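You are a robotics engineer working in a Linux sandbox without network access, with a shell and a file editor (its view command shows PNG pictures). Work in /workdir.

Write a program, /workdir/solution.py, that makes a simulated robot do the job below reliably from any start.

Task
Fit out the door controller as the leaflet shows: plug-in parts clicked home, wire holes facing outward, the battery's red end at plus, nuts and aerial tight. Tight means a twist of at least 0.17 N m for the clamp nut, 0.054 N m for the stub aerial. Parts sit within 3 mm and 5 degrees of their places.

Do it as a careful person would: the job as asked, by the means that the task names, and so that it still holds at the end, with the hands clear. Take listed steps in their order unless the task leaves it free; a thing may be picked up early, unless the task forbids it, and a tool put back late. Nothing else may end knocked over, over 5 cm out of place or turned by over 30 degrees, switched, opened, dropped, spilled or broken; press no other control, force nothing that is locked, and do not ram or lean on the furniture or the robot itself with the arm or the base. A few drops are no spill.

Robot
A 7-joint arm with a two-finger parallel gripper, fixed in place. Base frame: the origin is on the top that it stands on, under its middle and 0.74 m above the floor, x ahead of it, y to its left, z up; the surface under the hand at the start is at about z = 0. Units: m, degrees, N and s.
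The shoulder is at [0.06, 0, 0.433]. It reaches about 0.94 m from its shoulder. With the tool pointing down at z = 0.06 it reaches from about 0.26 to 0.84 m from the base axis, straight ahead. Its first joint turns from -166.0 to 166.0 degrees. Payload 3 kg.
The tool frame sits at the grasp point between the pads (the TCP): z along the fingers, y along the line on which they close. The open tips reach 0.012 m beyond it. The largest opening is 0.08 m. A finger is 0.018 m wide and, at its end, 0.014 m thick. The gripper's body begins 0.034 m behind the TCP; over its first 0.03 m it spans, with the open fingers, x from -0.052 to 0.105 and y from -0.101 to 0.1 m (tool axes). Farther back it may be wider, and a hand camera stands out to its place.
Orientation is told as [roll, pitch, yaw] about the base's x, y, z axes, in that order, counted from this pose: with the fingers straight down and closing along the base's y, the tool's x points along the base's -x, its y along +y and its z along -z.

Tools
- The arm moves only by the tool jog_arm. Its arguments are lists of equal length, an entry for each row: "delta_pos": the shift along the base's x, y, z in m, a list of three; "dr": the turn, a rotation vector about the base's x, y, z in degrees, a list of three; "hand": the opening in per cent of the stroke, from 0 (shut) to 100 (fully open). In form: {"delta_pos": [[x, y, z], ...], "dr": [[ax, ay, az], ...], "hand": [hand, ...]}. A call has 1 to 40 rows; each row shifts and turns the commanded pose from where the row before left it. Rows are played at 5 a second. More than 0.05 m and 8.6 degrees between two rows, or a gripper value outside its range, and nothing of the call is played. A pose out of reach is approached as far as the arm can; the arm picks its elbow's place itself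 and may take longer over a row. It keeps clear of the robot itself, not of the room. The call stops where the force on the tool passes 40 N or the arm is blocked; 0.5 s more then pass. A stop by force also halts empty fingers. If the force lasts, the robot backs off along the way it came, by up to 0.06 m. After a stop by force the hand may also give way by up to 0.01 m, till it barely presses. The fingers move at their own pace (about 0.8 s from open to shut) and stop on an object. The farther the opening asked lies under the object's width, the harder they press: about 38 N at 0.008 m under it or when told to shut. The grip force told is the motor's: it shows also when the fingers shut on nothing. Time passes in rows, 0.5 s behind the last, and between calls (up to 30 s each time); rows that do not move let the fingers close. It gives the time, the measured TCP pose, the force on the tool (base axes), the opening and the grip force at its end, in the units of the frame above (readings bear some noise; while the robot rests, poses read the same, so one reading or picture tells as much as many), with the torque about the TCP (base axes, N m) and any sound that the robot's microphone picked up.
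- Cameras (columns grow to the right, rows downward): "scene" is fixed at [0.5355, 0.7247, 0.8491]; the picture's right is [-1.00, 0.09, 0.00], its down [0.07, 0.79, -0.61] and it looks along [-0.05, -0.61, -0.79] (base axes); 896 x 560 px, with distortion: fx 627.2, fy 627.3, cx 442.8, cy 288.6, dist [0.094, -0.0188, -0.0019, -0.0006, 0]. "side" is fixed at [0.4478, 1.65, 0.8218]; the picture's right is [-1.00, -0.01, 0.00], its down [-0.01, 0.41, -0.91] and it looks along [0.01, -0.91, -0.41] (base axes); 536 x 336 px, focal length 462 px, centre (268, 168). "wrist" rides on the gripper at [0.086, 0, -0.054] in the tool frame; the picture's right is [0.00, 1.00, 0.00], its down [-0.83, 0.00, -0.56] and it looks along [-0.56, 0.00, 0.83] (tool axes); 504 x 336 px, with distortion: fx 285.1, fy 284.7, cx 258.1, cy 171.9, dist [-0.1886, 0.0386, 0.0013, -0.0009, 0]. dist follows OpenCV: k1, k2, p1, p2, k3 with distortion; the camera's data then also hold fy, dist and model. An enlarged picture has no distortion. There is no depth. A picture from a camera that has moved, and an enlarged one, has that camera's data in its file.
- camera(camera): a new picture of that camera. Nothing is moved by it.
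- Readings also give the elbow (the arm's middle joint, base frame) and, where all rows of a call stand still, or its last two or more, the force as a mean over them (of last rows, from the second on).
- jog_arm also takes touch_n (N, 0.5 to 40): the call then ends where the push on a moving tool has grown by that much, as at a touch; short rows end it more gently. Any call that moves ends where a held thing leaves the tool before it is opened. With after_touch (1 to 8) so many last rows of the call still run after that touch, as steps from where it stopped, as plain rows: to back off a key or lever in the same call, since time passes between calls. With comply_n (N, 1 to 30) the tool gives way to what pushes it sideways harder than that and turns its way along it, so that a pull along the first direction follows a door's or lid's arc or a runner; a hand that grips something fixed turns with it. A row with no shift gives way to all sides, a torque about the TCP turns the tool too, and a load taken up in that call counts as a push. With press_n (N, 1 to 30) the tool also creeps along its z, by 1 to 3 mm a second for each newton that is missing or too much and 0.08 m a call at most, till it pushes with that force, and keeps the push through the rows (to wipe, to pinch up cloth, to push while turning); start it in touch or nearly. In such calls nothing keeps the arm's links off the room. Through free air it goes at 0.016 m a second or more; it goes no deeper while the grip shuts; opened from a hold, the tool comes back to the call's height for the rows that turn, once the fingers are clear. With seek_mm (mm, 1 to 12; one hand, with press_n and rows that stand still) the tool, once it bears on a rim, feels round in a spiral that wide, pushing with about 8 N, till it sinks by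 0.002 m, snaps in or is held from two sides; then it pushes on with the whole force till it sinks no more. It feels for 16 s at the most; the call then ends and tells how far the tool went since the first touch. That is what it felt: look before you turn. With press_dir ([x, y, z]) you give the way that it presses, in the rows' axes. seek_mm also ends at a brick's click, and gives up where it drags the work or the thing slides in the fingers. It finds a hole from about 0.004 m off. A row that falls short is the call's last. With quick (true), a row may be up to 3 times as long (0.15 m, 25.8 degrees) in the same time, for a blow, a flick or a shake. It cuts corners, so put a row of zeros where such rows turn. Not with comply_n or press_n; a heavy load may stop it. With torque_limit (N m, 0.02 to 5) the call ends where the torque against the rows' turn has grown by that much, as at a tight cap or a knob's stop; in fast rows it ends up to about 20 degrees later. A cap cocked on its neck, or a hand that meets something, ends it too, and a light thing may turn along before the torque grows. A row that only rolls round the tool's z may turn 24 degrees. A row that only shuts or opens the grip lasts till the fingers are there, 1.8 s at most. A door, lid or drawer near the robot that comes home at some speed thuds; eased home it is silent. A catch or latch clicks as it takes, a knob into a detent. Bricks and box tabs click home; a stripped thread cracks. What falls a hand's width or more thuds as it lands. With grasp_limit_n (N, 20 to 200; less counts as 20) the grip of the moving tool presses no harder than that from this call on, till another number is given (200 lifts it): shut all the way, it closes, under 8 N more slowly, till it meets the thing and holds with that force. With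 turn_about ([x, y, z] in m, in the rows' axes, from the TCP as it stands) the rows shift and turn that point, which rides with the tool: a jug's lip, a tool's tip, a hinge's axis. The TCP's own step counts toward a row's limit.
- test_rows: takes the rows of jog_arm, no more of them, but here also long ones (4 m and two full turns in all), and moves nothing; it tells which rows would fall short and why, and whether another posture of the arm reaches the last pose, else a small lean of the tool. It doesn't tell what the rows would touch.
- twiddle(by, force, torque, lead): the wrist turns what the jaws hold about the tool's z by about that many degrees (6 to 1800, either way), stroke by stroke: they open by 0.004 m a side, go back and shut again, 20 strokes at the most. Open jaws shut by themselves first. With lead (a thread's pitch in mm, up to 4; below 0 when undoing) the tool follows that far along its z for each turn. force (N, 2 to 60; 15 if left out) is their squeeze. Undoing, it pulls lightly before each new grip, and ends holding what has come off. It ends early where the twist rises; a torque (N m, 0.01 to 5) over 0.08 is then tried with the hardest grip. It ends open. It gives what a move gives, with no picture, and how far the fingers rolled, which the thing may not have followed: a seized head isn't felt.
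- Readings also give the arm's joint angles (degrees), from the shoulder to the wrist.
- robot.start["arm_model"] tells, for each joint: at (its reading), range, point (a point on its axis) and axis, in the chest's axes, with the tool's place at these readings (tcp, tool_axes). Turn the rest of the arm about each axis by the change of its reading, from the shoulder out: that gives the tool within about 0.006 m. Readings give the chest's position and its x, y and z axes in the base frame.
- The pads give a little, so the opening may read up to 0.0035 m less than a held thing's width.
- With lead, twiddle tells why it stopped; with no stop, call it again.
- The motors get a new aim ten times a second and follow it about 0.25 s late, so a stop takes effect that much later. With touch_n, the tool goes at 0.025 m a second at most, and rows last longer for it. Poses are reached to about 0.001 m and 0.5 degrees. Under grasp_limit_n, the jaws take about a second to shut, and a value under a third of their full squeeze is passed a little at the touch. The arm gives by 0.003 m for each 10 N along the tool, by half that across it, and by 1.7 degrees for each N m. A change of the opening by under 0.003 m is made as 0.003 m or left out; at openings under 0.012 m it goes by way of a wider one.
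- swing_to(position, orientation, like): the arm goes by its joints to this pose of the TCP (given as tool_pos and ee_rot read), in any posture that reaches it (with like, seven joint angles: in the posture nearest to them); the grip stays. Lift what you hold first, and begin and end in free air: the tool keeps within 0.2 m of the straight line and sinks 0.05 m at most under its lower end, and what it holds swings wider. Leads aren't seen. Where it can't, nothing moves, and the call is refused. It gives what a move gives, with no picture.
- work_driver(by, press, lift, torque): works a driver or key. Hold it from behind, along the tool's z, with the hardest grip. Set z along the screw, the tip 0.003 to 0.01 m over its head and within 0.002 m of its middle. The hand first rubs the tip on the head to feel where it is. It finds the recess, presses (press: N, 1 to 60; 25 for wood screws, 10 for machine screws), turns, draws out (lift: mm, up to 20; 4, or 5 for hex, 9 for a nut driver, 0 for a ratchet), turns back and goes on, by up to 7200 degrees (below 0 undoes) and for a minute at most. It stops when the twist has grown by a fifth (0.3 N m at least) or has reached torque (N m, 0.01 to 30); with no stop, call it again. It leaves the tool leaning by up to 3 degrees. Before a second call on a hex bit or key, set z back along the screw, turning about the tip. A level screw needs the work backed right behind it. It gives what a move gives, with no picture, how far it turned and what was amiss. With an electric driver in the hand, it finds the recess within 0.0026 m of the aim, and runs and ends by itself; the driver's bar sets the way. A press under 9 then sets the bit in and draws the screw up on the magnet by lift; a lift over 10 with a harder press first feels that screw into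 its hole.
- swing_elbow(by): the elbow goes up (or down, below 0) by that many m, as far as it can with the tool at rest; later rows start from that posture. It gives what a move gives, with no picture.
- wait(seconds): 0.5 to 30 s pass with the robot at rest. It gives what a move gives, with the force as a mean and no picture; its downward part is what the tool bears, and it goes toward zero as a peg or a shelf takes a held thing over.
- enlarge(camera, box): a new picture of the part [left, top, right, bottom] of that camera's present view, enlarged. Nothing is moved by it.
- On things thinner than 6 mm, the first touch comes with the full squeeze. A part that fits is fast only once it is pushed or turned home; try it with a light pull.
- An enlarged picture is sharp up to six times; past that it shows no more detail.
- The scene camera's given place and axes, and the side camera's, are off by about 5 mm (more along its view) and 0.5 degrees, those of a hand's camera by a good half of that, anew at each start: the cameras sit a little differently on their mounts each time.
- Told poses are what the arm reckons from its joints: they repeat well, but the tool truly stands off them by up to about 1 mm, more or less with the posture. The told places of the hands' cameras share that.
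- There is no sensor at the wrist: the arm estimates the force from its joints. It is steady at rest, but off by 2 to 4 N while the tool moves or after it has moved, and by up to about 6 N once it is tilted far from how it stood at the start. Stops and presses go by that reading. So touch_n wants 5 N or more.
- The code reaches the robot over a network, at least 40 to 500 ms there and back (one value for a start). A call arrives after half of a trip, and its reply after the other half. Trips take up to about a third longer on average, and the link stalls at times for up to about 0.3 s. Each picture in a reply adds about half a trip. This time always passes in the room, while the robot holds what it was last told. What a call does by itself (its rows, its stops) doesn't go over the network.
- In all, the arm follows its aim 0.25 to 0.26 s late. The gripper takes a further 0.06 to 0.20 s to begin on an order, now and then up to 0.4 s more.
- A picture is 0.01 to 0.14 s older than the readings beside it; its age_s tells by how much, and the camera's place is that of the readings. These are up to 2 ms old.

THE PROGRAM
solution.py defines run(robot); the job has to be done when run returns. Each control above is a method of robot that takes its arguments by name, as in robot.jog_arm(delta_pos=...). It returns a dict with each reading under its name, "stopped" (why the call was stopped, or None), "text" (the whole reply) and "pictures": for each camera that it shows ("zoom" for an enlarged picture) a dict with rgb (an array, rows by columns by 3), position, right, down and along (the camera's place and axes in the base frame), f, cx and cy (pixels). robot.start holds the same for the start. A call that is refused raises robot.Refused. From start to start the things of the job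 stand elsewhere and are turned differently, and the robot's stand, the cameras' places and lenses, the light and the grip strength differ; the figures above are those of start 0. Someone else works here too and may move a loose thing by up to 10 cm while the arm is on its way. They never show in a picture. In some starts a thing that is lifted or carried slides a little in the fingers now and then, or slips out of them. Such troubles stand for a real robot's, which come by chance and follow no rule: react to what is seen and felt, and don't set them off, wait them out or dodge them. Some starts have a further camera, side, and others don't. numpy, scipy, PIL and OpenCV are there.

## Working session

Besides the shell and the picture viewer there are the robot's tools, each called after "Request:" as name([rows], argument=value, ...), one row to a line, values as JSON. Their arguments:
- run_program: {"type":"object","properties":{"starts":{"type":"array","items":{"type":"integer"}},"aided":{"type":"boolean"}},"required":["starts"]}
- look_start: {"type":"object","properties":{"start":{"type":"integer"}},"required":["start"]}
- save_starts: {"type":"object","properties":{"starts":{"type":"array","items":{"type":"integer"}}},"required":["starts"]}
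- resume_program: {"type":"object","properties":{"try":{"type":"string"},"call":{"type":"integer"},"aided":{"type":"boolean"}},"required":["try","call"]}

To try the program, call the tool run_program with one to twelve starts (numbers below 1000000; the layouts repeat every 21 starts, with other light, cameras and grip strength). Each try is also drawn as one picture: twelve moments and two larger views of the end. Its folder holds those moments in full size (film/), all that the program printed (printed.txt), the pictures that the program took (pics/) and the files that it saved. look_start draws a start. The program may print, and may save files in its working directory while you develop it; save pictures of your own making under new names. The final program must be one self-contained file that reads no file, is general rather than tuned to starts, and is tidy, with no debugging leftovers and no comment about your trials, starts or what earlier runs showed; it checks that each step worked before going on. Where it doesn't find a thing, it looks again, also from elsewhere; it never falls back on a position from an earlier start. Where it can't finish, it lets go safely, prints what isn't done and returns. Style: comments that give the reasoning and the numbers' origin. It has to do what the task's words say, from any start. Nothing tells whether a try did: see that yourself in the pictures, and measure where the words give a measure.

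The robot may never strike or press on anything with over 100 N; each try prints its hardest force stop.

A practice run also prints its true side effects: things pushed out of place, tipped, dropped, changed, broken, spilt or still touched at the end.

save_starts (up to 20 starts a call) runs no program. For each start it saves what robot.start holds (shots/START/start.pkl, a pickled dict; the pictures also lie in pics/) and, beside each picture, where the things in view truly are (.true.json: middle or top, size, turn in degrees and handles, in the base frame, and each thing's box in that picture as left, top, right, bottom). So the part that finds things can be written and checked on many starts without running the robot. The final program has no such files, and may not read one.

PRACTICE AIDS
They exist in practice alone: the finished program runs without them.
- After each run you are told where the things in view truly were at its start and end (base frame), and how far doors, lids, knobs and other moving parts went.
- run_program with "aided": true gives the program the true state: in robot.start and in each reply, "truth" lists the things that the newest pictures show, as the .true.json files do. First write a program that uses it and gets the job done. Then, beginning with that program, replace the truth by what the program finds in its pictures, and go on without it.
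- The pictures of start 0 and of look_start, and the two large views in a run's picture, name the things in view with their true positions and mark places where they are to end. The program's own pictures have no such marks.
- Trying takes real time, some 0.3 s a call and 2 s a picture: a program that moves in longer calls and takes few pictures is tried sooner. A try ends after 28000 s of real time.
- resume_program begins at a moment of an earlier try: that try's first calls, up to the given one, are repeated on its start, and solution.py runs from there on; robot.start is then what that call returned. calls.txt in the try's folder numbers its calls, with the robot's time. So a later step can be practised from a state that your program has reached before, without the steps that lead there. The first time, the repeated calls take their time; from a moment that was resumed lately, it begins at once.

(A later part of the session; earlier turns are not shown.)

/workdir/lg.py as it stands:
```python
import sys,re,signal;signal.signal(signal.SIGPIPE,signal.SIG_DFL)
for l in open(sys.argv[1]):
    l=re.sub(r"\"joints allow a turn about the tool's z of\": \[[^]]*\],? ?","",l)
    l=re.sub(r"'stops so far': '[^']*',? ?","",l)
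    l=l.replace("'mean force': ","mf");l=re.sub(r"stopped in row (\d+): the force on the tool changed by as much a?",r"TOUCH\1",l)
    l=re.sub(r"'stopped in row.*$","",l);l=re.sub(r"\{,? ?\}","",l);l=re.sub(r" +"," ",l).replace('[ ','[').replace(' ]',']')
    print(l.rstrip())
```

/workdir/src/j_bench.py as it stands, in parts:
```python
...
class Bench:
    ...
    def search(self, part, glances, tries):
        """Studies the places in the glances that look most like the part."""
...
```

View /workdir/v/m1.png

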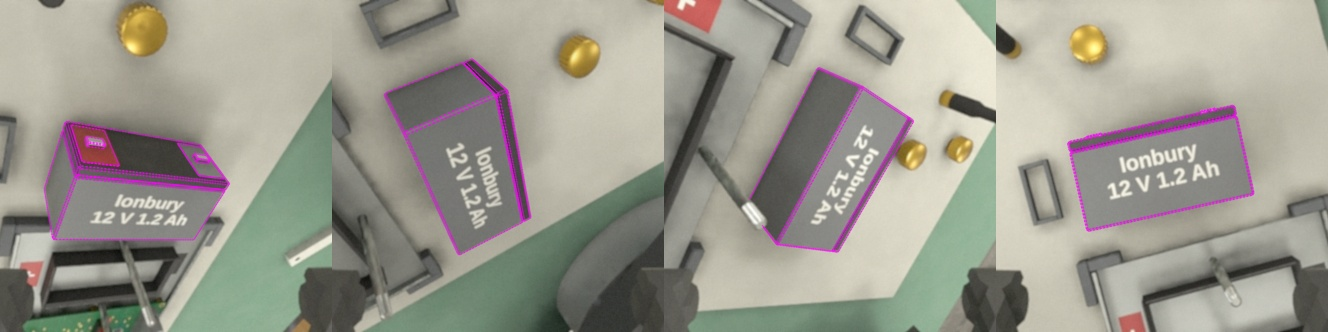

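```bash
cd /workdir && python3 lg.py runs/016_start28/out.txt | grep -v " fit d" | awk '/FITTED battery clamp/{f=1} f' | cut -c1-200 | head -120
```

```text
893 1290 FITTED battery clamp cpu 231 real 3100
893 1290 PLAN clamp nut up [-0.01 0. 1.] width 23.2 31 at [0. 0. 16.2] lean 0 (0, 'SEAT') 7.4
897 1306 look_again d233 [1.3 1.7 0.2 -0.1 -0.5 0.6]
897 1306 shares 0.89
899 1310 jog {'touch_n': 7} [0. 0. -49.1] z 15.1 F [-2.6, 0.8, -0.8] o 31.2
900 1310 look_again d234 [-0.2 -0.1 0.3 -0.1 -0.3 0.2]
900 1310 shares 0.84
903 1314 jog {'touch_n': 15} [0. 0. 52.9] z 68.4 F [-2.4, 2.6, -3.1] o 22.5
903 1314 low_route 4 0.0
908 1320 CHECK True [0.88 0.89]
910 1323 jog {'touch_n': 8} [0. 0. -16.1] z 107.6 F [-2.0, 0.1, -0.3] o 22.5
911 1323 CHECK True [0.89 0.91]
913 1323 as_seen d239 [-0.9 -2.5 -0.3 -0.2 -0.4 -0.1]
913 1323 LINEUP shift [-1.3 -2.5 0.1]
914 1324 jog {'touch_n': 10} [-1.5 -2.4 0.] z 107.6 F [-1.8, 1.1, -2.9] o 22.5
915 1327 jog {'touch_n': 6} [0. 0. -20.7] z 97.1 F [-1.7, 2.8, -1.3] o 22.5 TOUCH9
915 1327 PUSH 6 left 7.5 clicked True
916 1328 jog {'touch_n': 15} [0. 0. 5.5] z 102.3 F [-2.6, 0.6, -3.4] o 22.5
917 1328 CHECK True [0.75 0.86]
918 1329 jog {'touch_n': 10} [1.3 -0.8 0.] z 102.5 F [-1.6, 1.2, -1.3] o 22.5
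919 1330 jog {'touch_n': 6} [0. 0. -15.8] z 98.1 F [-1.6, 1.6, -1.1] o 22.5 TOUCH4
919 1330 PUSH 6 left 8.5 clicked True
920 1331 jog {'touch_n': 15} [0. 0. 4.5] z 102.7 F [-1.3, 0.9, -2.3] o 22.5
921 1331 CHECK True [0.69 0.87] moved [-0.4 0.1 -0. -0. -3.3 -0.]
921 1331 TROUBLE in enter the part has slid too far between the pads
921 1331 TROUBLE in seat the part has slid too far between the pads
922 1333 jog {'touch_n': 15} [0. 0. 20.8] z 123.6 F [-1.6, 0.9, -4.8] o 22.5
922 1333 low_route 3 0.0
927 1340 jog {'touch_n': 6} [0. 0. -36.6] z 31.4 F [-1.7, 0.6, -1.5] o 22.5
928 1343 jog {'touch_n': 5} [0. 0. -16.] z 23.0 F [-2.4, 1.4, -0.8] o 22.5 TOUCH8
929 1344 jog {'touch_n': 5} [0. 0. -7.4] z 23.0 F [-1.8, 1.2, -0.8] o 22.5 TOUCH3
932 1348 jog {'touch_n': 15} [0. 0. 25.8] z 49.6 F [-1.9, 1.4, -2.0] o 31.5
933 1350 jog {'touch_n': 15} [0. 0. 14.7] z 64.0 F [-2.8, 1.2, -2.7] o 31.5
937 1353 interpret d242 clamp nut 2 score 280 lead 29 [0.53 0.73] [467.8 -26.7 15.8] up [0. -0. 1.] 1.2
939 1357 interpret d243 clamp nut 3 score 406 lead 95 [0.51 0.71] [467.7 -25.7 15.8] up [-0. -0. 1.] 1.7
939 1357 RECOVERED from the part has slid too far between the pads
939 1357 PLAN clamp nut up [-0. -0. 1.] width 23.2 31 at [0. 0. 16.2] lean 0 (0, 'SEAT') 7.3
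942 1369 look_again d244 [1.9 1.4 -0.1 -0.1 -0.1 -0.8]
942 1369 shares 0.87
944 1372 jog {'touch_n': 7} [0. 0. -39.7] z 23.6 F [0.2, 0.7, 0.1] o 31.5
945 1372 look_again d245 [0.2 -0.2 -0.3 0.1 -0. -0.6]
945 1372 shares 0.88
948 1377 jog {'touch_n': 15} [0. 0. 44.4] z 68.0 F [-1.1, 0.9, -2.9] o 21.9
948 1377 low_route 3 0.0
952 1381 CHECK True [0.86 0.86]
954 1383 jog {'touch_n': 8} [0. 0. -15.8] z 108.1 F [-0.2, 2.1, -2.2] o 21.9
955 1383 CHECK True [0.85 0.85]
957 1383 as_seen d250 [1. -1.4 -0.9 0.1 -0.6 0.]
957 1383 LINEUP shift [0.5 -1.4 -0.4]
958 1385 jog {'touch_n': 10} [0.3 -1.5 0.] z 107.9 F [-0.3, 2.7, -2.2] o 21.9
959 1387 jog {'touch_n': 6} [0. 0. -21.2] z 97.7 F [-1.0, 1.6, -0.1] o 21.9 TOUCH8
959 1387 PUSH 6 left 8.2 clicked True
960 1388 jog {'touch_n': 15} [0. 0. 4.8] z 103.0 F [-2.2, 1.3, -2.5] o 21.9
961 1388 CHECK True [0.86 0.87]
962 1389 jog {'touch_n': 10} [1.5 0. 0.] z 102.6 F [-1.8, 0.9, -2.3] o 21.9
963 1391 jog {'touch_n': 6} [0. 0. -15.8] z 95.3 F [-3.0, 2.3, -8.6] o 21.9 TOUCH5
963 1391 PUSH 6 left 5.8 clicked True
963 1391 ENTERED at [1.5 0. 0.] off [0.5 0.6 5.8]
964 1418 twi {'by': 720, 'force': 20, 'torque': 0.0799, 'lead': 1.0} [0.] z 96.7 F [-1.5, 0.8, -1.3] o 0.3 the grip shut on nothing {'fingers rolled': 130.0, 'strokes': 2}
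965 1420 jog {'touch_n': 10} [2.3 1.8 -1.8] z 95.6 F [-0.7, 0.3, -1.5] o 34.2
966 1422 twi {'by': 720, 'force': 20, 'torque': 0.0799, 'lead': 1.0} [0.] z 96.2 F [-2.0, 2.0, -3.5] o 0.0 the force on the tool passed its limit at 40 N (the readings {'fingers rolled': 0.0, 'strokes
967 1422 jog {'touch_n': 10} [0.6 0.3 -1.3] z 95.1 F [-2.1, 1.4, -2.8] o 33.9
967 1422 SCREWED 1
969 1425 jog {'touch_n': 15} [0. 0. 24.3] z 119.7 F [-2.5, 1.5, -1.0] o 33.9
974 1431 interpret d252 clamp nut 2 score -314 lead 999 [0.24 -0.99] [196.8 -202.7 91.3] up [0.11 -0.04 0.99] 0.6
985 1442 interpret d253 clamp nut 2 score 33 lead 110 [0.74 0.14] [320.6 -408.2 36.5] up [-0.6 0.8 -0.01] 1.1
988 1446 interpret d254 clamp nut 3 score -11 lead 93 [0.48 -0.32] [320.1 -408.6 39.5] up [-0.68 0.73 -0.04] 1.3
994 1456 interpret d255 clamp nut 2 score -82 lead 61 [0.38 -0.57] [295.2 -421.2 35.9] up [-0.34 0.94 0.06] 1.0
999 1463 interpret d256 clamp nut 2 score 13 lead 24 [0.74 -0.3] [205.2 -195.4 28.8] up [0.1 0.96 0.26] 1.1
1048 1499 survey 9 4
1055 1514 interpret d257 clamp nut 2 score 251 lead 37 [0.19 0.95] [100. -573.5 6.7] up [0.43 0.09 0.9] 1.0
1059 1519 interpret d258 clamp nut 2 score 264 lead 19 [0.12 0.97] [149.1 -570.9 7.8] up [-0. -0. 1.] 0.9
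1063 1524 interpret d259 clamp nut 2 score 254 lead 58 [0.1 0.97] [101.4 -656.6 10.4] up [0.09 -0.25 0.97] 0.8
1068 1530 interpret d260 clamp nut 2 score 254 lead 1 [0.13 0.98] [175. -669.4 2.1] up [0.13 0.76 0.64] 0.9
1073 1535 interpret d261 clamp nut 2 score 210 lead 7 [0.1 0.96] [189.6 -687.1 12.2] up [0.57 0.32 0.76] 1.1
1077 1540 interpret d262 clamp nut 2 score 225 lead 18 [0.13 0.97] [96. -580.2 9.1] up [-0.42 -0.67 0.61] 0.6
1126 1575 survey 9 4
1132 1593 interpret d263 clamp nut 2 score -217 lead 88 [0.2 -1.] [814.6 86. 16.] up [0.14 0.95 0.27] 1.0
1138 1604 interpret d264 clamp nut 2 score 248 lead 18 [0.09 0.98] [179.8 -694. 8.3] up [-0.35 -0.25 0.9] 1.0
1142 1609 interpret d265 clamp nut 2 score 240 lead 15 [0.13 0.9] [74.4 -691.9 9.8] up [0.25 -0.03 0.97] 0.9
1147 1618 interpret d266 clamp nut 2 score 11 lead 80 [0.4 0.04] [356.8 -367.8 34.2] up [-0.28 0.96 -0.04] 1.0
1152 1626 interpret d267 clamp nut 2 score 254 lead 34 [0.16 0.96] [153.9 -573.5 0.7] up [0.23 -0.06 0.97] 0.8
1156 1630 interpret d268 clamp nut 2 score 261 lead 45 [0.2 0.93] [96.5 -576.2 7.8] up [-0. 0. 1.] 1.0
1156 1630 find_again clamp nut False
1156 1630 LEFT clamp nut cpu 298 real 3927
1156 1630 PLAN clamp nut up [0.01 0.04 1.] width 23.2 31 at [0. 0. 17.8] lean -2 (0, 'SEAT') 6.1
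1160 1643 look_again d269 [0.6 1.3 0.1 -0.3 0.3 0.2]
1160 1643 shares 0.87
1162 1647 jog {'touch_n': 7} [0. 0. -40.7] z 25.1 F [-0.9, 0.7, -1.5] o 31.2
1163 1647 look_again d270 [-0.2 -0.2 0.3 -0.5 0.2 0.1]
1163 1647 shares 0.83
1166 1651 jog {'touch_n': 15} [0. 0. 45.1] z 69.6 F [0.1, 2.2, -4.2] o 21.9
1166 1651 low_route 4 0.0
1171 1657 CHECK True [0.86 0.86]
1173 1660 jog {'touch_n': 8} [0. 0. -16.] z 109.2 F [-0.5, 1.8, -0.8] o 21.9
1174 1660 CHECK True [0.85 0.87]
1176 1660 as_seen d275 [-2. -2. -0.5 0.1 0.2 0.]
1176 1660 LINEUP shift [-1.8 -2.1 -0.7]
1177 1662 jog {'touch_n': 10} [-1.7 -2.1 0.] z 109.1 F [-0.4, 0.9, -1.6] o 21.9
1178 1665 jog {'touch_n': 6} [0. 0. -21.5] z 96.9 F [1.1, 1.1, -1.0] o 21.9 TOUCH10
1178 1665 PUSH 6 left 6.0 clicked True
1178 1665 ENTERED at [0. 0. 0.] off [-0.6 0.3 6.1]
1179 1713 twi {'by': 720, 'force': 20, 'torque': 0.0799, 'lead': 1.0} [0.] z 96.0 F [-1.8, 1.8, -2.7] o 35.1 {'fingers rolled': 720.0, 'strokes': 5}
1180 1714 jog {'touch_n': 10} [-0.9 -0.2 -1.1] z 95.0 F [-0.9, 1.8, -3.0] o 35.1
1181 1769 twi {'by': 720, 'force': 20, 'torque': 0.0799, 'lead': 1.0} [0.] z 93.7 F [-1.2, 2.0, -2.0] o 35.1 {'fingers rolled': 720.0, 'strokes': 5}
1182 1770 jog {'touch_n': 10} [-1.4 0.8 -0.8] z 93.5 F [-1.7, 2.0, -2.2] o 35.1
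1183 1838 twi {'by': 720, 'force': 20, 'torque': 0.0799, 'lead': 1.0} [0.] z 92.9 F [0.8, 2.1, -3.3] o 35.1 {'fingers rolled': 577.0, 'strokes': 8}
1184 1838 jog {'touch_n': 10} [-0.8 -0.4 -1.6] z 90.8 F [0.0, 0.8, -2.2] o 35.1
1185 1880 twi {'by': 720, 'force': 20, 'torque': 0.0799, 'lead': 1.0} [0.] z 90.2 F [0.3, 0.7, -1.8] o 34.5 the twist at the wrist rose to the torque asked for {'fingers rolled': 294.0, 'strokes': 6}
1186 1880 jog {'touch_n': 10} [-1.1 -0.1 0.7] z 91.2 F [0.3, 2.3, -2.6] o 34.5
1186 1880 SCREWED 2
1188 1883 jog {'touch_n': 15} [0. 0. 28.3] z 119.2 F [-0.3, -0.2, -3.2] o 34.5
1194 1891 interpret d276 clamp nut 2 score 311 lead 999 [0.76 0.7] [149.1 -254.7 82.2] up [0.01 -0. 1.] 0.4
1194 1891 find_again clamp nut True
1194 1891 off_seat 0.2 1.0 0.4
1194 1891 LEFT clamp nut cpu 308 real 4754
1199 1896 interpret d277 clamp nut 2 score -272 lead 999 [0.29 -0.94] [202.8 -201.2 74.7] up [0.57 -0.42 0.7] 0.5
1211 1909 interpret d278 clamp nut 2 score -98 lead 9 [0.37 -0.55] [354.1 -359.1 32.5] up [-0.7 0.71 -0.05] 0.8
1217 1919 interpret d279 clamp nut 2 score 0 lead 0 [0.3 0.] [362.7 -360.3 15.3] up [-0.84 0.47 -0.26] 0.9
1221 1925 interpret d280 clamp nut 2 score -29 lead 18 [0.65 -0.36] [204.3 -195. 27.8] up [-0.08 0.96 0.26] 1.0
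```

```bash
cd /workdir && ls runs/016_start28/d23[5-9]*.jpg runs/016_start28/d24[0-1]*.jpg runs/016_start28/d2[45][0-9]*.jpg | sort -u | tr '\n' ' '; python3 - <<'E'
import cv2,numpy as np,glob
g=lambda n:cv2.imread(glob.glob(f'runs/016_start28/d{n}_*.jpg')[0])
rows=[np.hstack([g(239),g(241)]),np.hstack([g(250),g(251)]),np.hstack([g(256),g(252)])]
w=max(r.shape[1] for r in rows)
cv2.imwrite('v/m1.png',np.vstack([np.pad(r,((0,0),(0,w-r.shape[1]),(0,0))) for r in rows]))
E
awk '$1>=958 && $1<=967' runs/016_start28/texts.txt | sed -E 's/finger_force[^|]*\|//; s/elbow[^|]*\|//; s/chest[^|]*(\||$)//g; s/joints allow[^|]*\|//' | cut -c1-520
```

```text
runs/016_start28/d235_fit.jpg runs/016_start28/d236_fit.jpg runs/016_start28/d237_fit.jpg runs/016_start28/d238_fit.jpg runs/016_start28/d239_as_seen.jpg runs/016_start28/d240_fit.jpg runs/016_start28/d241_fit.jpg runs/016_start28/d242_study_clamp_nut.jpg runs/016_start28/d243_study_clamp_nut.jpg runs/016_start28/d244_look_again.jpg runs/016_start28/d245_look_again.jpg runs/016_start28/d246_fit.jpg runs/016_start28/d247_fit.jpg runs/016_start28/d248_fit.jpg runs/016_start28/d249_fit.jpg runs/016_start28/d250_as_seen.jpg runs/016_start28/d251_fit.jpg runs/016_start28/d252_study_clamp_nut.jpg runs/016_start28/d253_study_clamp_nut.jpg runs/016_start28/d254_study_clamp_nut.jpg runs/016_start28/d255_study_clamp_nut.jpg runs/016_start28/d256_study_clamp_nut.jpg runs/016_start28/d257_study_clamp_nut.jpg runs/016_start28/d258_study_clamp_nut.jpg runs/016_start28/d259_study_clamp_nut.jpg 958 jog_arm {'touch_n': 10} [ 0.34 -1.47  0.  ] 0.0 time_s: 1385.0 | tool_pos: [0.2, -0.2059, 0.1079] | ee_rot: [0.5, 0.4, -179.1] | ft_force: [-0.3, 2.7, -2.2] | ft_torque: [-0.19, -0.21, 0.08] | opening: 0.0219 |  joint angles: [-20.7, 21.0, -14.1,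 160.9, 111.7, 5.1, 33.4] |    
959 jog_arm {'touch_n': 6} [  0.     0.   -21.15] 0.0 time_s: 1387.3 | tool_pos: [0.1993, -0.2054, 0.0977] | ee_rot: [0.5, 0.4, -179.1] | ft_force: [-1.0, 1.6, -0.1] | ft_torque: [-0.01, -0.32, 0.08] | opening: 0.0219 |  joint angles: [-19.1, 23.9, -15.9, 159.3, 116.0, 6.8, 29.5] |     stopped in row 8: the force on the tool changed by as much as was asked; the commanded pose now lies on the row's line, as far along as the tool got
960 jog_arm {'touch_n': 15} [0.   0.   4.79] 0.0 time_s: 1388.1 | tool_pos: [0.1994, -0.2056, 0.103] | ee_rot: [0.5, 0.4, -179.1] | ft_force: [-2.2, 1.3, -2.5] | ft_torque: [0.03, -0.37, 0.03] | opening: 0.0219 |  joint angles: [-19.8, 22.5, -15.1, 160.1, 114.1, 6.1, 31.2] |    
962 jog_arm {'touch_n': 10} [1.5  0.02 0.  ] 0.0 time_s: 1389.2 | tool_pos: [0.2007, -0.206, 0.1026] | ee_rot: [0.5, 0.4, -179.1] | ft_force: [-1.8, 0.9, -2.3] | ft_torque: [0.06, -0.32, 0.0] | opening: 0.0219 |  joint angles: [-19.8, 22.6, -14.9, 159.9, 113.9, 6.0, 31.6] |    
963 jog_arm {'touch_n': 6} [  0.    0.  -15.8] 0.0 time_s: 1390.9 | tool_pos: [0.2, -0.2053, 0.0953] | ee_rot: [0.3, 0.3, -179.2] | ft_force: [-3.0, 2.3, -8.6] | ft_torque: [0.26, -0.28, 0.01] | opening: 0.0219 |  joint angles: [-19.0, 24.5, -15.8, 159.0, 116.0, 7.1, 29.6] |     stopped in row 5: the force on the tool changed by as much as was asked; the commanded pose now lies on the row's line, as far along as the tool got
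964 twiddle {'by': 720, 'force': 20, 'torque': 0.0799, 'lead': 1.0} [0.]  time_s: 1418.3 | tool_pos: [0.1984, -0.2083, 0.0967] | ee_rot: [0.2, 0.0, -129.4] | ft_force: [-1.5, 0.8, -1.3] | mean force: [-1.39, 0.62, -1.32] | ft_torque: [0.02, -0.35, 0.04] | opening: 0.0003 |  joint angles: [-8.1, 25.6, -25.4, 160.5, 110.9, 11.3, -13.1] |    fingers rolled: 130.0 | strokes: 2 | stopped: the grip shut on nothing
965 jog_arm {'touch_n': 10} [ 2.3   1.76 -1.76] 42.375 time_s: 1419.6 | tool_pos: [0.2002, -0.207, 0.0956] | ee_rot: [0.2, 0.0, -129.4] | ft_force: [-0.7, 0.3, -1.5] | ft_torque: [0.05, -0.24, -0.01] | opening: 0.0342 |  joint angles: [-7.8, 25.8, -25.1, 160.3, 111.4, 11.4, -13.0] |    
966 twiddle {'by': 720, 'force': 20, 'torque': 0.0799, 'lead': 1.0} [0.]  time_s: 1421.6 | tool_pos: [0.2001, -0.2068, 0.0962] | ee_rot: [0.1, 0.0, -129.5] | ft_force: [-2.0, 2.0, -3.5] | ft_torque: [0.01, -0.34, -0.06] | opening: 0.0 |  joint angles: [-7.9, 25.6, -25.0, 160.4, 111.1, 11.2, -12.7] |    stops so far: 1, the hardest at 40 N | stopped: the force on the tool passed its limit at 40 N (the readings are from after the stop); the commanded pose is now the measured one | fingers rolled: 0.0 | strokes: 0
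967 jog_arm {'touch_n': 10} [ 0.6   0.26 -1.26] 42.375 time_s: 1422.4 | tool_pos: [0.2009, -0.2061, 0.0951] | ee_rot: [0.2, 0.0, -129.4] | ft_force: [-2.1, 1.4, -2.8] | ft_torque: [0.08, -0.34, -0.02] | opening: 0.0339 |  joint angles: [-7.8, 26.0, -24.9, 160.2, 111.5, 11.4, -12.9] |     stops so far: 1, the hardest at 40 N
```

View /workdir/v/m1.png

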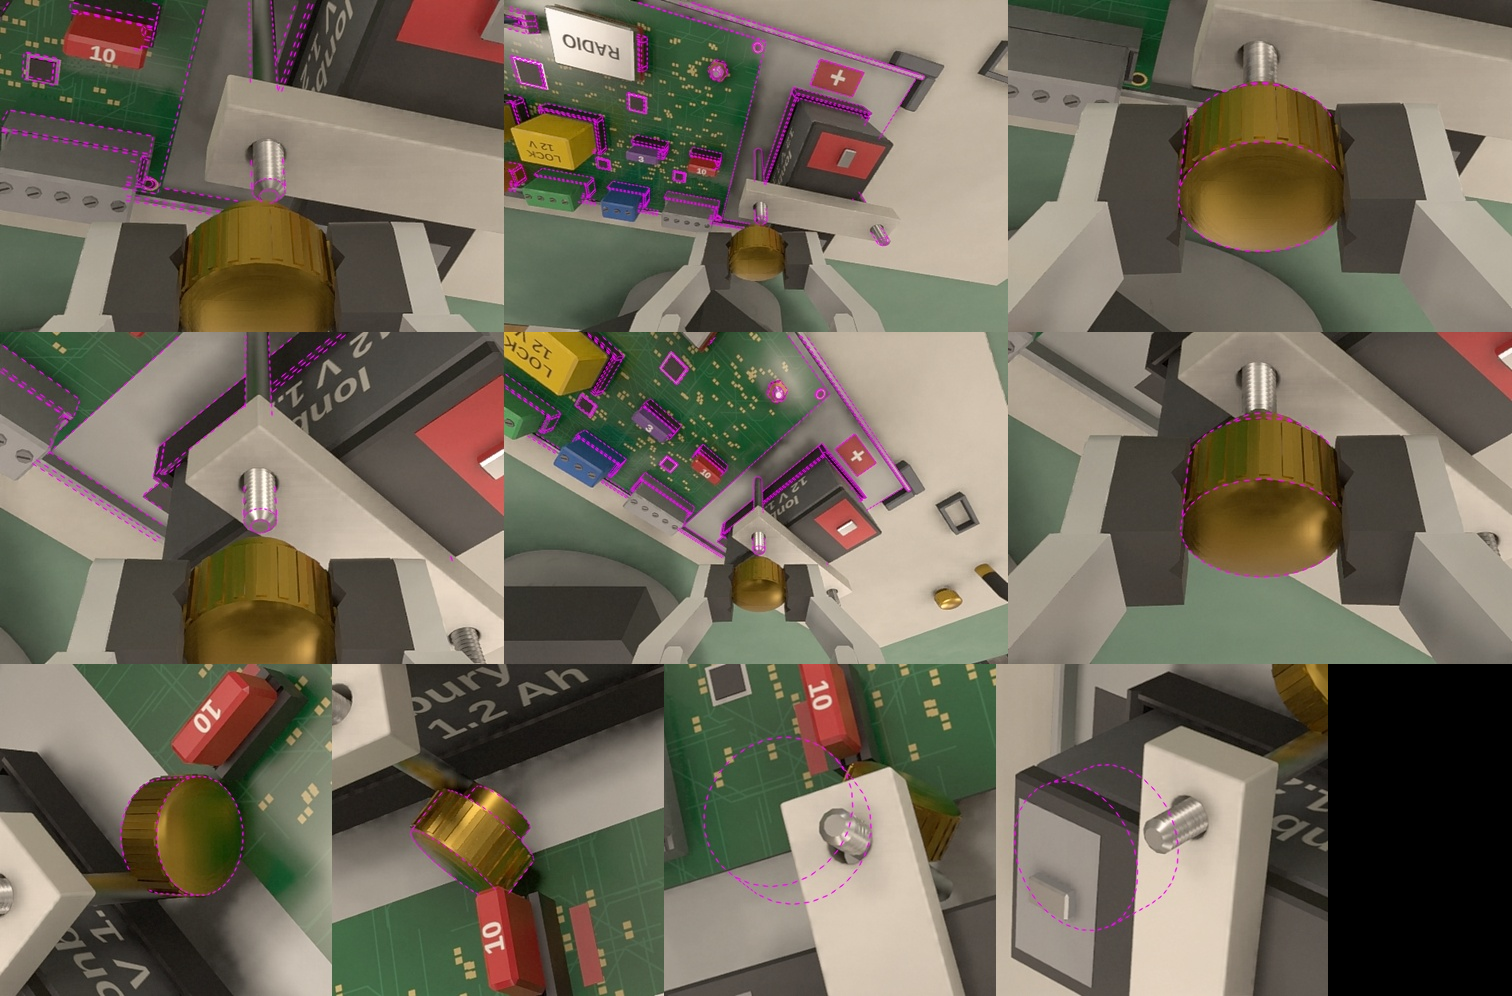

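```bash
cd /workdir && cat > st1.py <<'E'
import glob,re,sys
pat=sys.argv[1];want=sys.argv[2:]
for d in sorted(glob.glob(f'runs/{pat}_start*')):
    kind=None;line=''
    for l in open(d+'/out.txt'):
        w=l.split()
        if 'calibrate' in l: print(d,l.strip()[-70:])
        if 'PLAN' in w and w[3]!='none': kind=' '.join(w[3:w.index('up')]);lean=re.search(r"\((-?\d+), ",l)
        if 'LINEUP' in l: line=f"   {w[0]} {kind} {lean.group(1) if lean else ''} "+l[l.index('['):].strip()
        if line and 'touch_n' in l: F=re.search(r'F \[([^\]]*)\]',l).group(1).split(',')[2]
        if line and 'PUSH' in l: line+=f" | {w[3]}N {w[5]}{'c' if w[7]=='True' and 'nut' not in kind and 'aerial' not in kind else ''} F{F}"
        if line and ('ENTERED' in l or 'TROUBLE' in l):
            if not want or any(x in kind for x in want): print(line,'=>',' '.join(w[2:])[:60])
            line=''
E
python3 st1.py 016 nut aerial
```

```text
runs/016_start21 48.33  46.24  -0.5 ] -134.9 [ 0.03 -0.44 -1.96  0.08 -0.04  0.02] 10.2
   824 stub aerial 0 [-0.8  0.1  0.1] | 6N 2.0 F -1.6 => ENTERED at [0. 0. 0.] off [ 0.4 -0.6 2. ]
runs/016_start24 07.93  95.4   -0.42] -45.24 [-0.1  -1.72  1.15  0.02 -0.2   0.06] 11.2
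   822 clamp nut 0 [ 0.7 -0.6  0. ] | 6N 5.7 F -3.6 => ENTERED at [0. 0. 0.] off [-0.1 0.3 5.7]
   852 clamp nut 0 [-0.8  0.4 -1.2] | 6N 7.0 F 2.0 => ENTERED at [0. 0. 0.] off [ 0.3 -0.6 7. ]
   922 stub aerial 0 [-0.2 -0.2 -0.1] | 6N 2.0 F -2.0 => ENTERED at [0. 0. 0.] off [ 0.1 -0.1 2. ]
runs/016_start25 8.85  46.54  -0.19] -134.93 [-0.27  2.57  0.03  0.01  0.37 -0.06] 11.0
   813 clamp nut 0 [ 0.1  0.2 -0.5] | 6N 5.7 F 1.5 => ENTERED at [0. 0. 0.] off [ 0.5 -0.2 5.7]
   846 clamp nut 0 [-0.3  0.7 -0.9] | 6N 6.9 F 2.7 => ENTERED at [0. 0. 0.] off [ 1.2 -0.7 6.9]
   919 stub aerial 0 [ 0.2  0.4 -0.3] | 6N 2.7 F 0.7 => ENTERED at [0. 0. 0.] off [ 0.4 -0.8 2.7]
runs/016_start27 84.54  50.06  -0.23] -90.14 [-1.02 -1.07  3.56  0.03 -0.33  0.05] 11.8
   735 clamp nut 0 [-0.1 -0.6 -0.4] | 6N 6.6 F 0.7 => ENTERED at [0. 0. 0.] off [0.8 0.5 6.6]
   767 clamp nut 0 [-0.3 -0.4 -0.7] | 6N 6.5 F 0.1 => ENTERED at [0. 0. 0.] off [ 0.4 -0.1 6.5]
   840 stub aerial 0 [-0.1  0.2  0.1] | 6N 2.2 F 2.5 => ENTERED at [0. 0. 0.] off [ 0.5 -0.4 2.2]
runs/016_start28 [ 237.68 -166.34   -0.57] -135.16 [0.97 1.45 1.12 0.25 0.3  0.19] 11.4
   913 clamp nut 0 [-1.3 -2.5  0.1] | 6N 7.5 F -1.3 | 6N 8.5 F -1.1 => TROUBLE in enter the part has slid too far between the pads
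   957 clamp nut 0 [ 0.5 -1.4 -0.4] | 6N 8.2 F -0.1 | 6N 5.8 F -8.6 => ENTERED at [1.5 0. 0. ] off [0.5 0.6 5.8]
   1176 clamp nut 0 [-1.8 -2.1 -0.7] | 6N 6.0 F -1.0 => ENTERED at [0. 0. 0.] off [-0.6 0.3 6.1]
   1386 stub aerial 0 [ 0.1 -1.1  0. ] | 6N 2.5 F -1.7 => ENTERED at [0. 0. 0.] off [ 0.5 -0.3 2.5]
runs/016_start30 85.75 -49.96   0.14] -90.15 [-1.74 -1.39 -4.21  0.22 -0.32 -0.06] 12.7
   1103 clamp nut 0 [ 0.2 -0.2 -0.4] | 6N 5.7 F -0.1 => ENTERED at [0. 0. 0.] off [-0.1 -0.2 5.7]
   1157 clamp nut 0 [-0.5 -0.5 -0.8] | 6N 6.0 F 0.4 => ENTERED at [0. 0. 0.] off [-0.5 -0.5 6. ]
   1235 stub aerial 0 [-0.5 -0.8 -0.1] | 6N 2.0 F 0.7 => ENTERED at [0. 0. 0.] off [-0.7 -0.5 2. ]
runs/016_start31 84.7  -49.22  -0.09] -90.06 [-1.35 -1.33 -6.13 -0.03 -0.02  0.12] 11.5
   1103 clamp nut 0 [ 0.  -0.1 -0.5] | 6N 6.0 F 0.8 => ENTERED at [0. 0. 0.] off [ 0.2 -0.6 6. ]
   1134 clamp nut 0 [-0.  -0.3 -1.7] | 6N 6.4 F 0.7 => ENTERED at [0. 0. 0.] off [-0.2 -0.5 6.4]
   1211 stub aerial 0 [ 0.3 -0.3 -0.3] | 6N 2.2 F 2.4 => ENTERED at [0. 0. 0.] off [ 0.2 -0.7 2.2]
runs/016_start35 3.14  82.88  -0.51] -135.03 [-2.53 -0.39  1.13 -0.25 -0.13  0.43] 12.5
   716 clamp nut 0 [ 0.2 -0.6 -0.9] | 6N 6.1 F -0.3 => ENTERED at [0. 0. 0.] off [-0.2 0.2 6.1]
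   755 clamp nut 0 [ 0.7  0.8 -1.4] | 6N 6.6 F -2.6 => ENTERED at [0. 0. 0.] off [-0.3 -1. 6.6]
   832 stub aerial 0 [-0.  -0.1  0.2] | 6N 2.0 F 0.1 => ENTERED at [0. 0. 0.] off [ 0.7 -0.5 2. ]
runs/016_start41 47 -285.72   -0.27] -179.99 [ 0.56 -0.5   4.15 -0.12  0.02  0.02] 12.0
   735 clamp nut 0 [-0.  -0.2 -0.4] | 6N 6.4 F -0.2 => ENTERED at [0. 0. 0.] off [-0.6 0.2 6.4]
   769 clamp nut 0 [ 0.1  0.4 -1.4] | 6N 6.8 F -0.1 => ENTERED at [0. 0. 0.] off [-0.1 -0.1 6.8]
   837 stub aerial 0 [ 0.1 -0.   0. ] | 6N 2.3 F -1.5 => ENTERED at [0. 0. 0.] off [-0.3 0.2 2.3]
```

```bash
cd /workdir && python3 st1.py 016 | awk '/start28/{f=1} /start31/{f=0} f' | cut -c1-210; for s in 21 24 25 27 28 30 31 35 41; do python3 - $s <<'E'
import sys,re,numpy as np
L=[l for l in open(f'/workdir/runs/016_start{sys.argv[1]}/out.txt') if 'look_again d' in l]
v=np.array([[float(x) for x in re.search(r'\[([^\]]*)\]',l).group(1).split()] for l in L])
print(sys.argv[1],len(v),'rms first',np.sqrt((v[:,:3]**2).mean(0)).round(2))
E
done
```

```text
runs/016_start28 [ 237.68 -166.34   -0.57] -135.16 [0.97 1.45 1.12 0.25 0.3  0.19] 11.4
   221 red fuse -40 [-0.8 -1.6  1.1] | 14N 8.1 F -2.2 | 24N 7.9 F -1.4 | 14N 8.0 F 1.1 | 24N 7.5 F 0.7 | 14N 4.9 F 1.0 | 24N -0.0c F 0.1 => ENTERED at [-1.1 1.1 0. ] off [-0.6 0. -0.1]
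   287 purple fuse -40 [-0.7 -1.3  1.3] | 14N 3.3 F 1.3 | 24N -0.4c F -0.3 => ENTERED at [0. 0. 0.] off [ 0.4 -0.9 -0.3]
   450 grey plug -30 [-2.4 -1.4  0.8] | 14N -0.2c F -3.9 => ENTERED at [0. 0. 0.] off [ 0.3 0.1 -0.2]
   506 blue plug 0 [-0.1  0.1 -0.2] | 14N 0.4c F -0.4 => ENTERED at [0. 0. 0.] off [0.4 0. 0.4]
   533 green plug -35 [-2.1 -1.   0.8] | 14N 1.3 F 1.5 | 24N -0.0c F 0.3 => ENTERED at [0. 0. 0.] off [-0.4 0.4 0.1]
   589 orange plug 0 [ 1.1 -0.2 -0.7] | 14N 7.2 F -1.2 | 24N 7.1 F -0.9 | 14N 7.1 F -0.1 | 24N 7.0 F -0.8 | 14N 7.6 F -0.6 | 24N 7.5 F 0.1 | 14N 7.9 F 0.0 | 24N 7.4 F 0.2 | 14N 7.1 F -0.7 | 24N 0.7c F 3.1 => EN
   639 relay -45 [-0.7 -1.5  1.7] | 14N 4.3 F -0.2 | 24N -0.3c F 2.8 => ENTERED at [0. 0. 0.] off [-1.2 0.7 -0.3]
   718 relay 0 [ 1.4 -0.2  0.2] | 14N 3.4 F -2.3 | 24N -0.6c F 1.0 => ENTERED at [0. 0. 0.] off [-0.5 0.4 -0.6]
   745 radio module 0 [-0.6  0.9 -0. ] | 14N 5.3 F -0.7 | 24N 0.9c F -0.2 | 34N 0.8c F -0.4 => ENTERED at [0. 0. 0.] off [-0.3 -0.6 0.8]
   770 speech card 0 [-0.7 -1.2 -1.3] | 14N 1.7c F -0.7 | 24N 1.4c F 1.0 => ENTERED at [0. 0. 0.] off [ 1.3 -0.7 1.4]
   795 battery 0 [-1.4 -2.7 -0.1] | 10N 0.5c F -6.4 => ENTERED at [0. 0. 0.] off [-0.5 -0.1 0.5]
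   823 battery clamp 0 [-0.9 -2.2 -0.9] | 10N 0.5c F -0.4 => ENTERED at [0. 0. 0.] off [ 0.1 -0.5 0.5]
   852 battery clamp 0 [ 1.7 -1.3 -1.4] | 10N 1.4c F 0.7 => ENTERED at [0. 0. 0.] off [-0.6 -0.3 1.4]
   913 clamp nut 0 [-1.3 -2.5  0.1] | 6N 7.5 F -1.3 | 6N 8.5 F -1.1 => TROUBLE in enter the part has slid too far between the pads
   957 clamp nut 0 [ 0.5 -1.4 -0.4] | 6N 8.2 F -0.1 | 6N 5.8 F -8.6 => ENTERED at [1.5 0. 0. ] off [0.5 0.6 5.8]
   1176 clamp nut 0 [-1.8 -2.1 -0.7] | 6N 6.0 F -1.0 => ENTERED at [0. 0. 0.] off [-0.6 0.3 6.1]
   1386 stub aerial 0 [ 0.1 -1.1  0. ] | 6N 2.5 F -1.7 => ENTERED at [0. 0. 0.] off [ 0.5 -0.3 2.5]
runs/016_start30 85.75 -49.96   0.14] -90.15 [-1.74 -1.39 -4.21  0.22 -0.32 -0.06] 12.7
   213 red fuse -40 [-0.8 -0.7  0.1] | 14N 3.9 F -1.1 | 24N 0.3c F -0.9 => ENTERED at [0. 0. 0.] off [ 0.7 -0.5 0.4]
   270 purple fuse -40 [-0.6 -0.7 -0. ] | 14N 1.9c F -7.3 | 24N 0.7c F -1.0 => ENTERED at [0. 0. 0.] off [ 0.1 -0.5 0.7]
   354 grey plug 0 [-0.2 -1.2 -0. ] | 14N 6.2 F 1.8 | 24N 6.3 F 1.1 | 14N 8.1 F -0.3 | 24N 8.1 F 0.5 => TROUBLE in enter the part is stuck
   489 grey plug -15 [ 0.5 -0.5 -0. ] | 14N 1.7 F 2.6 | 24N 0.7c F 1.1 => ENTERED at [0. 0. 0.] off [-0.1 -0.3 0.7]
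   654 blue plug -20 [-0.  -1.1  0.1] | 14N 1.9 F 2.5 | 24N 0.3c F 1.3 => ENTERED at [0. 0. 0.] off [0.2 0.1 0.3]
   757 green plug -5 [ 0.  -0.9  0.2] | 14N 0.4c F -2.1 => ENTERED at [0. 0. 0.] off [-0.1 -0.1 0.4]
   834 orange plug 0 [ 0.  -0.7 -0.1] | 14N 0.3c F -1.4 => ENTERED at [0. 0. 0.] off [-0.2 -0.3 0.3]
   863 relay -45 [-0.2 -0.6  0. ] | 14N 5.9 F -1.4 | 24N 0.3c F -2.1 => ENTERED at [0. 0. 0.] off [-0.4 -0.3 0.4]
   924 relay -45 [-0.1 -0.4  0.2] | 14N 4.4 F -1.7 | 24N -0.5 F -0.4 | 34N -0.5 F -1.0 | 45N -2.3 F -8.1 => TROUBLE in enter the part has given way between the pads
   965 relay 0 [0.8 0.6 0.4] | 14N 5.0 F 2.7 | 24N -0.4c F 2.4 => ENTERED at [0. 0. 0.] off [-0.3 -0.5 -0.4]
   997 radio module 0 [0.6 0.2 0.1] | 14N 5.2 F 1.2 | 24N 0.3c F 0.9 => ENTERED at [0. 0. 0.] off [-0.6 -0.7 0.3]
   1023 speech card 0 [ 0.5  0.1 -0.2] | 14N 7.1 F 1.1 | 24N -0.6c F 1.7 => ENTERED at [0. 0. 0.] off [-0.4 0.1 -0.6]
   1047 battery 0 [ 0.9 -0.4  0.1] | 10N 0.6c F -5.1 => ENTERED at [0. 0. 0.] off [-0.3 -0. 0.6]
   1073 battery clamp -10 [ 0.5  0.3 -1.3] | 10N 1.0c F 0.2 => ENTERED at [0. 0. 0.] off [-0. -0.3 1. ]
   1103 clamp nut 0 [ 0.2 -0.2 -0.4] | 6N 5.7 F -0.1 => ENTERED at [0. 0. 0.] off [-0.1 -0.2 5.7]
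   1157 clamp nut 0 [-0.5 -0.5 -0.8] | 6N 6.0 F 0.4 => ENTERED at [0. 0. 0.] off [-0.5 -0.5 6. ]
   1235 stub aerial 0 [-0.5 -0.8 -0.1] | 6N 2.0 F 0.7 => ENTERED at [0. 0. 0.] off [-0.7 -0.5 2. ]
21 36 rms first [0.39 0.3  0.2 ]
24 56 rms first [0.26 0.34 0.32]
25 53 rms first [0.43 0.3  0.24]
27 49 rms first [0.59 0.33 0.17]
28 58 rms first [1.02 1.09 0.5 ]
30 76 rms first [0.35 0.41 0.23]
31 62 rms first [0.36 0.35 0.32]
35 50 rms first [0.54 0.43 0.28]
41 50 rms first [0.28 0.37 0.21]
```

```bash
cd /workdir && cat src/g_board.py | sed -n '60,120p'; grep -n "def refine" -A32 src/c_vision.py
```

```text
def calibrate(T, stations, correction):
    """Fits the chassis' pose and the wrist camera's true place on its mount together.

    Each station is a list of views from one pose of the camera; the stations differ in tilt and roll.
    """
    # The camera is told to be off by some 3 mm and 0.3 degrees; the chassis lies level.
    known = np.r_[np.full(3, 1 / 0.004), np.full(3, 1 / 0.006), 0, 0, 0, 1 / 0.001, 1 / 0.001, 0] ** 2
    # The arm's told pose is good to about 0.4 mm and 0.06 degrees only, however well a picture fits.
    wobble = np.diag(np.repeat([0.0004, 0.001], 3) ** 2)
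    for sigmas in ((5, 4, 3, 3, 2, 2, 2, 1.4, 1.4, 1, 1, 0.7), (2, 1.4, 1, 1, 0.7, 0.7, 0.5, 0.5), (0.7, 0.5, 0.5, 0.4, 0.3, 0.3, 0.25)):
        terms = []
        for views in stations:
            told = views[0].told
            for view in views:
                view.T = view.told @ correction
            seen, info = refine(CHASSIS, T, views, sigmas, (T, belief(15, 1.0, 5.0)))
            # Moving the camera is, to the picture, moving the chassis the other way.
            G = np.hstack([-np.kron(np.eye(2), told[:3, :3]), np.eye(6)])
            G[:3, 3:6] = np.cross(T[:3, 3] - views[0].eye, told[:3, :3].T).T
            terms.append((G, np.linalg.solve(np.eye(6) + info @ wobble, info), difference(seen, T)))
        trust = np.ones(len(stations))
        for _ in range(6):
            A = np.diag(known) + sum(w * G.T @ W @ G for w, (G, W, _) in zip(trust, terms))
            b = sum(w * G.T @ W @ d for w, (G, W, d) in zip(trust, terms))
            step = np.linalg.solve(A, b - known * np.r_[difference(correction, pose()), difference(T, level(T))])
            # A station whose fit went astray loses its say.
            trust = np.array([1 / (1 + (d - G @ step) @ W @ (d - G @ step) / 20) for G, W, d in terms])
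        correction, T = nudged(correction, step[:6]), nudged(T, step[6:])
    return level(T), correction


def agreement(shape, T, view, sigma, blockers=()):
    """The length of the shape's edges in sight, and how much of it the picture shows within sigma (mm)."""
    index = shape.visible(T, view, blockers)
    if len(index) < 4:
        return np.zeros(2)
    found, offset, _, length = match(shape, T, view, index, sigma * MM)
    return np.array([length.sum(), (np.minimum(found / 0.6, length) * np.exp(-0.5 * (offset / (1.5 * sigma * MM)) ** 2)).sum()])


def find_board(arm):
    """Looks round from high up, then at the chassis. Gives the board's pose to a few mm, and the views."""
    # The leaflet, 0.27 m high, is the tallest thing on the table; till it is found it may be anywhere.
    room = Room(arm.joints, (0.35, 0), [(PEDESTAL, pose())], lid=0.27)
    arm.asked = STROKE
    arm.slide(shifted(arm.aim, Z * max(0.4 - arm.T[2, 3], 0)), 0.2)
    wide = []
    for bearings, reach in (((0, -55, 55), 0.42), ((25, -25, -80, 80), 0.52)):
        for bearing in bearings:
            T = pose(arm.joints.shoulder * [1, 1, 0], turn(Z, bearing)) @ pose((reach, 0, 0.47), turn(Y, 20) @ DOWN)
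            arm.travel(room, T, room.reach(T[None], arm.q)[0][0])
            wide.append(arm.enlarge(np.zeros(2), arm.frame))
        board, _ = match_board(wide, pose((0.35, 0, 0)), 6 * MM, (0.42, 0.18), 0.5, range(0, 360, 3))
        middle = apply(board, [0, 0, 0.02])
        if arm.look_at(room, middle, 0.4, steepest=20) or arm.look_at(room, middle, 0.4):
            board, score = match_board([arm.photo(middle, 0.13)], board, 1.5 * MM, (0.15, 0.09), 0.04, np.arange(-5, 5.1, 0.5))
            # The chassis' plan correlates by about 0.8 with its picture, and by far less with anything else.
            if score > 0.55:
                return board, wide + [arm.enlarge(np.zeros(2), arm.frame)]
    raise Trouble('the chassis is not to be seen')
119:def refine(shape, T, views, sigmas, prior=None, blockers=()):
120-    """Moves the shape onto the edges in the views, from coarse to fine (sigmas in mm).
121-
122-    prior is (pose, information matrix). Gives the pose and the information that the views hold on it.
123-    """
124-    info, seen_at, sight = np.zeros((6, 6)), None, None
125-    lever = np.repeat([1, shape.radius], 3)
126-    for sigma in sigmas:
127-        if seen_at is None or np.abs(difference(T, seen_at) * lever).max() > 1.2 * MM:
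128-            sight, seen_at = [shape.visible(T, view, blockers) for view in views], T
129-        sums = [evidence(shape, T, view, index, sigma) for view, index in zip(views, sight)]
130-        info, pull = sum(s[0] for s in sums), sum(s[1] for s in sums)
131-        A = info + np.diag(lever / (4 * sigma * MM)) ** 2
132-        if prior is not None:
133-            A, pull = A + prior[1], pull + prior[1] @ difference(prior[0], T)
134-        T = nudged(T, np.linalg.solve(A, pull))
135-    return T, info
```

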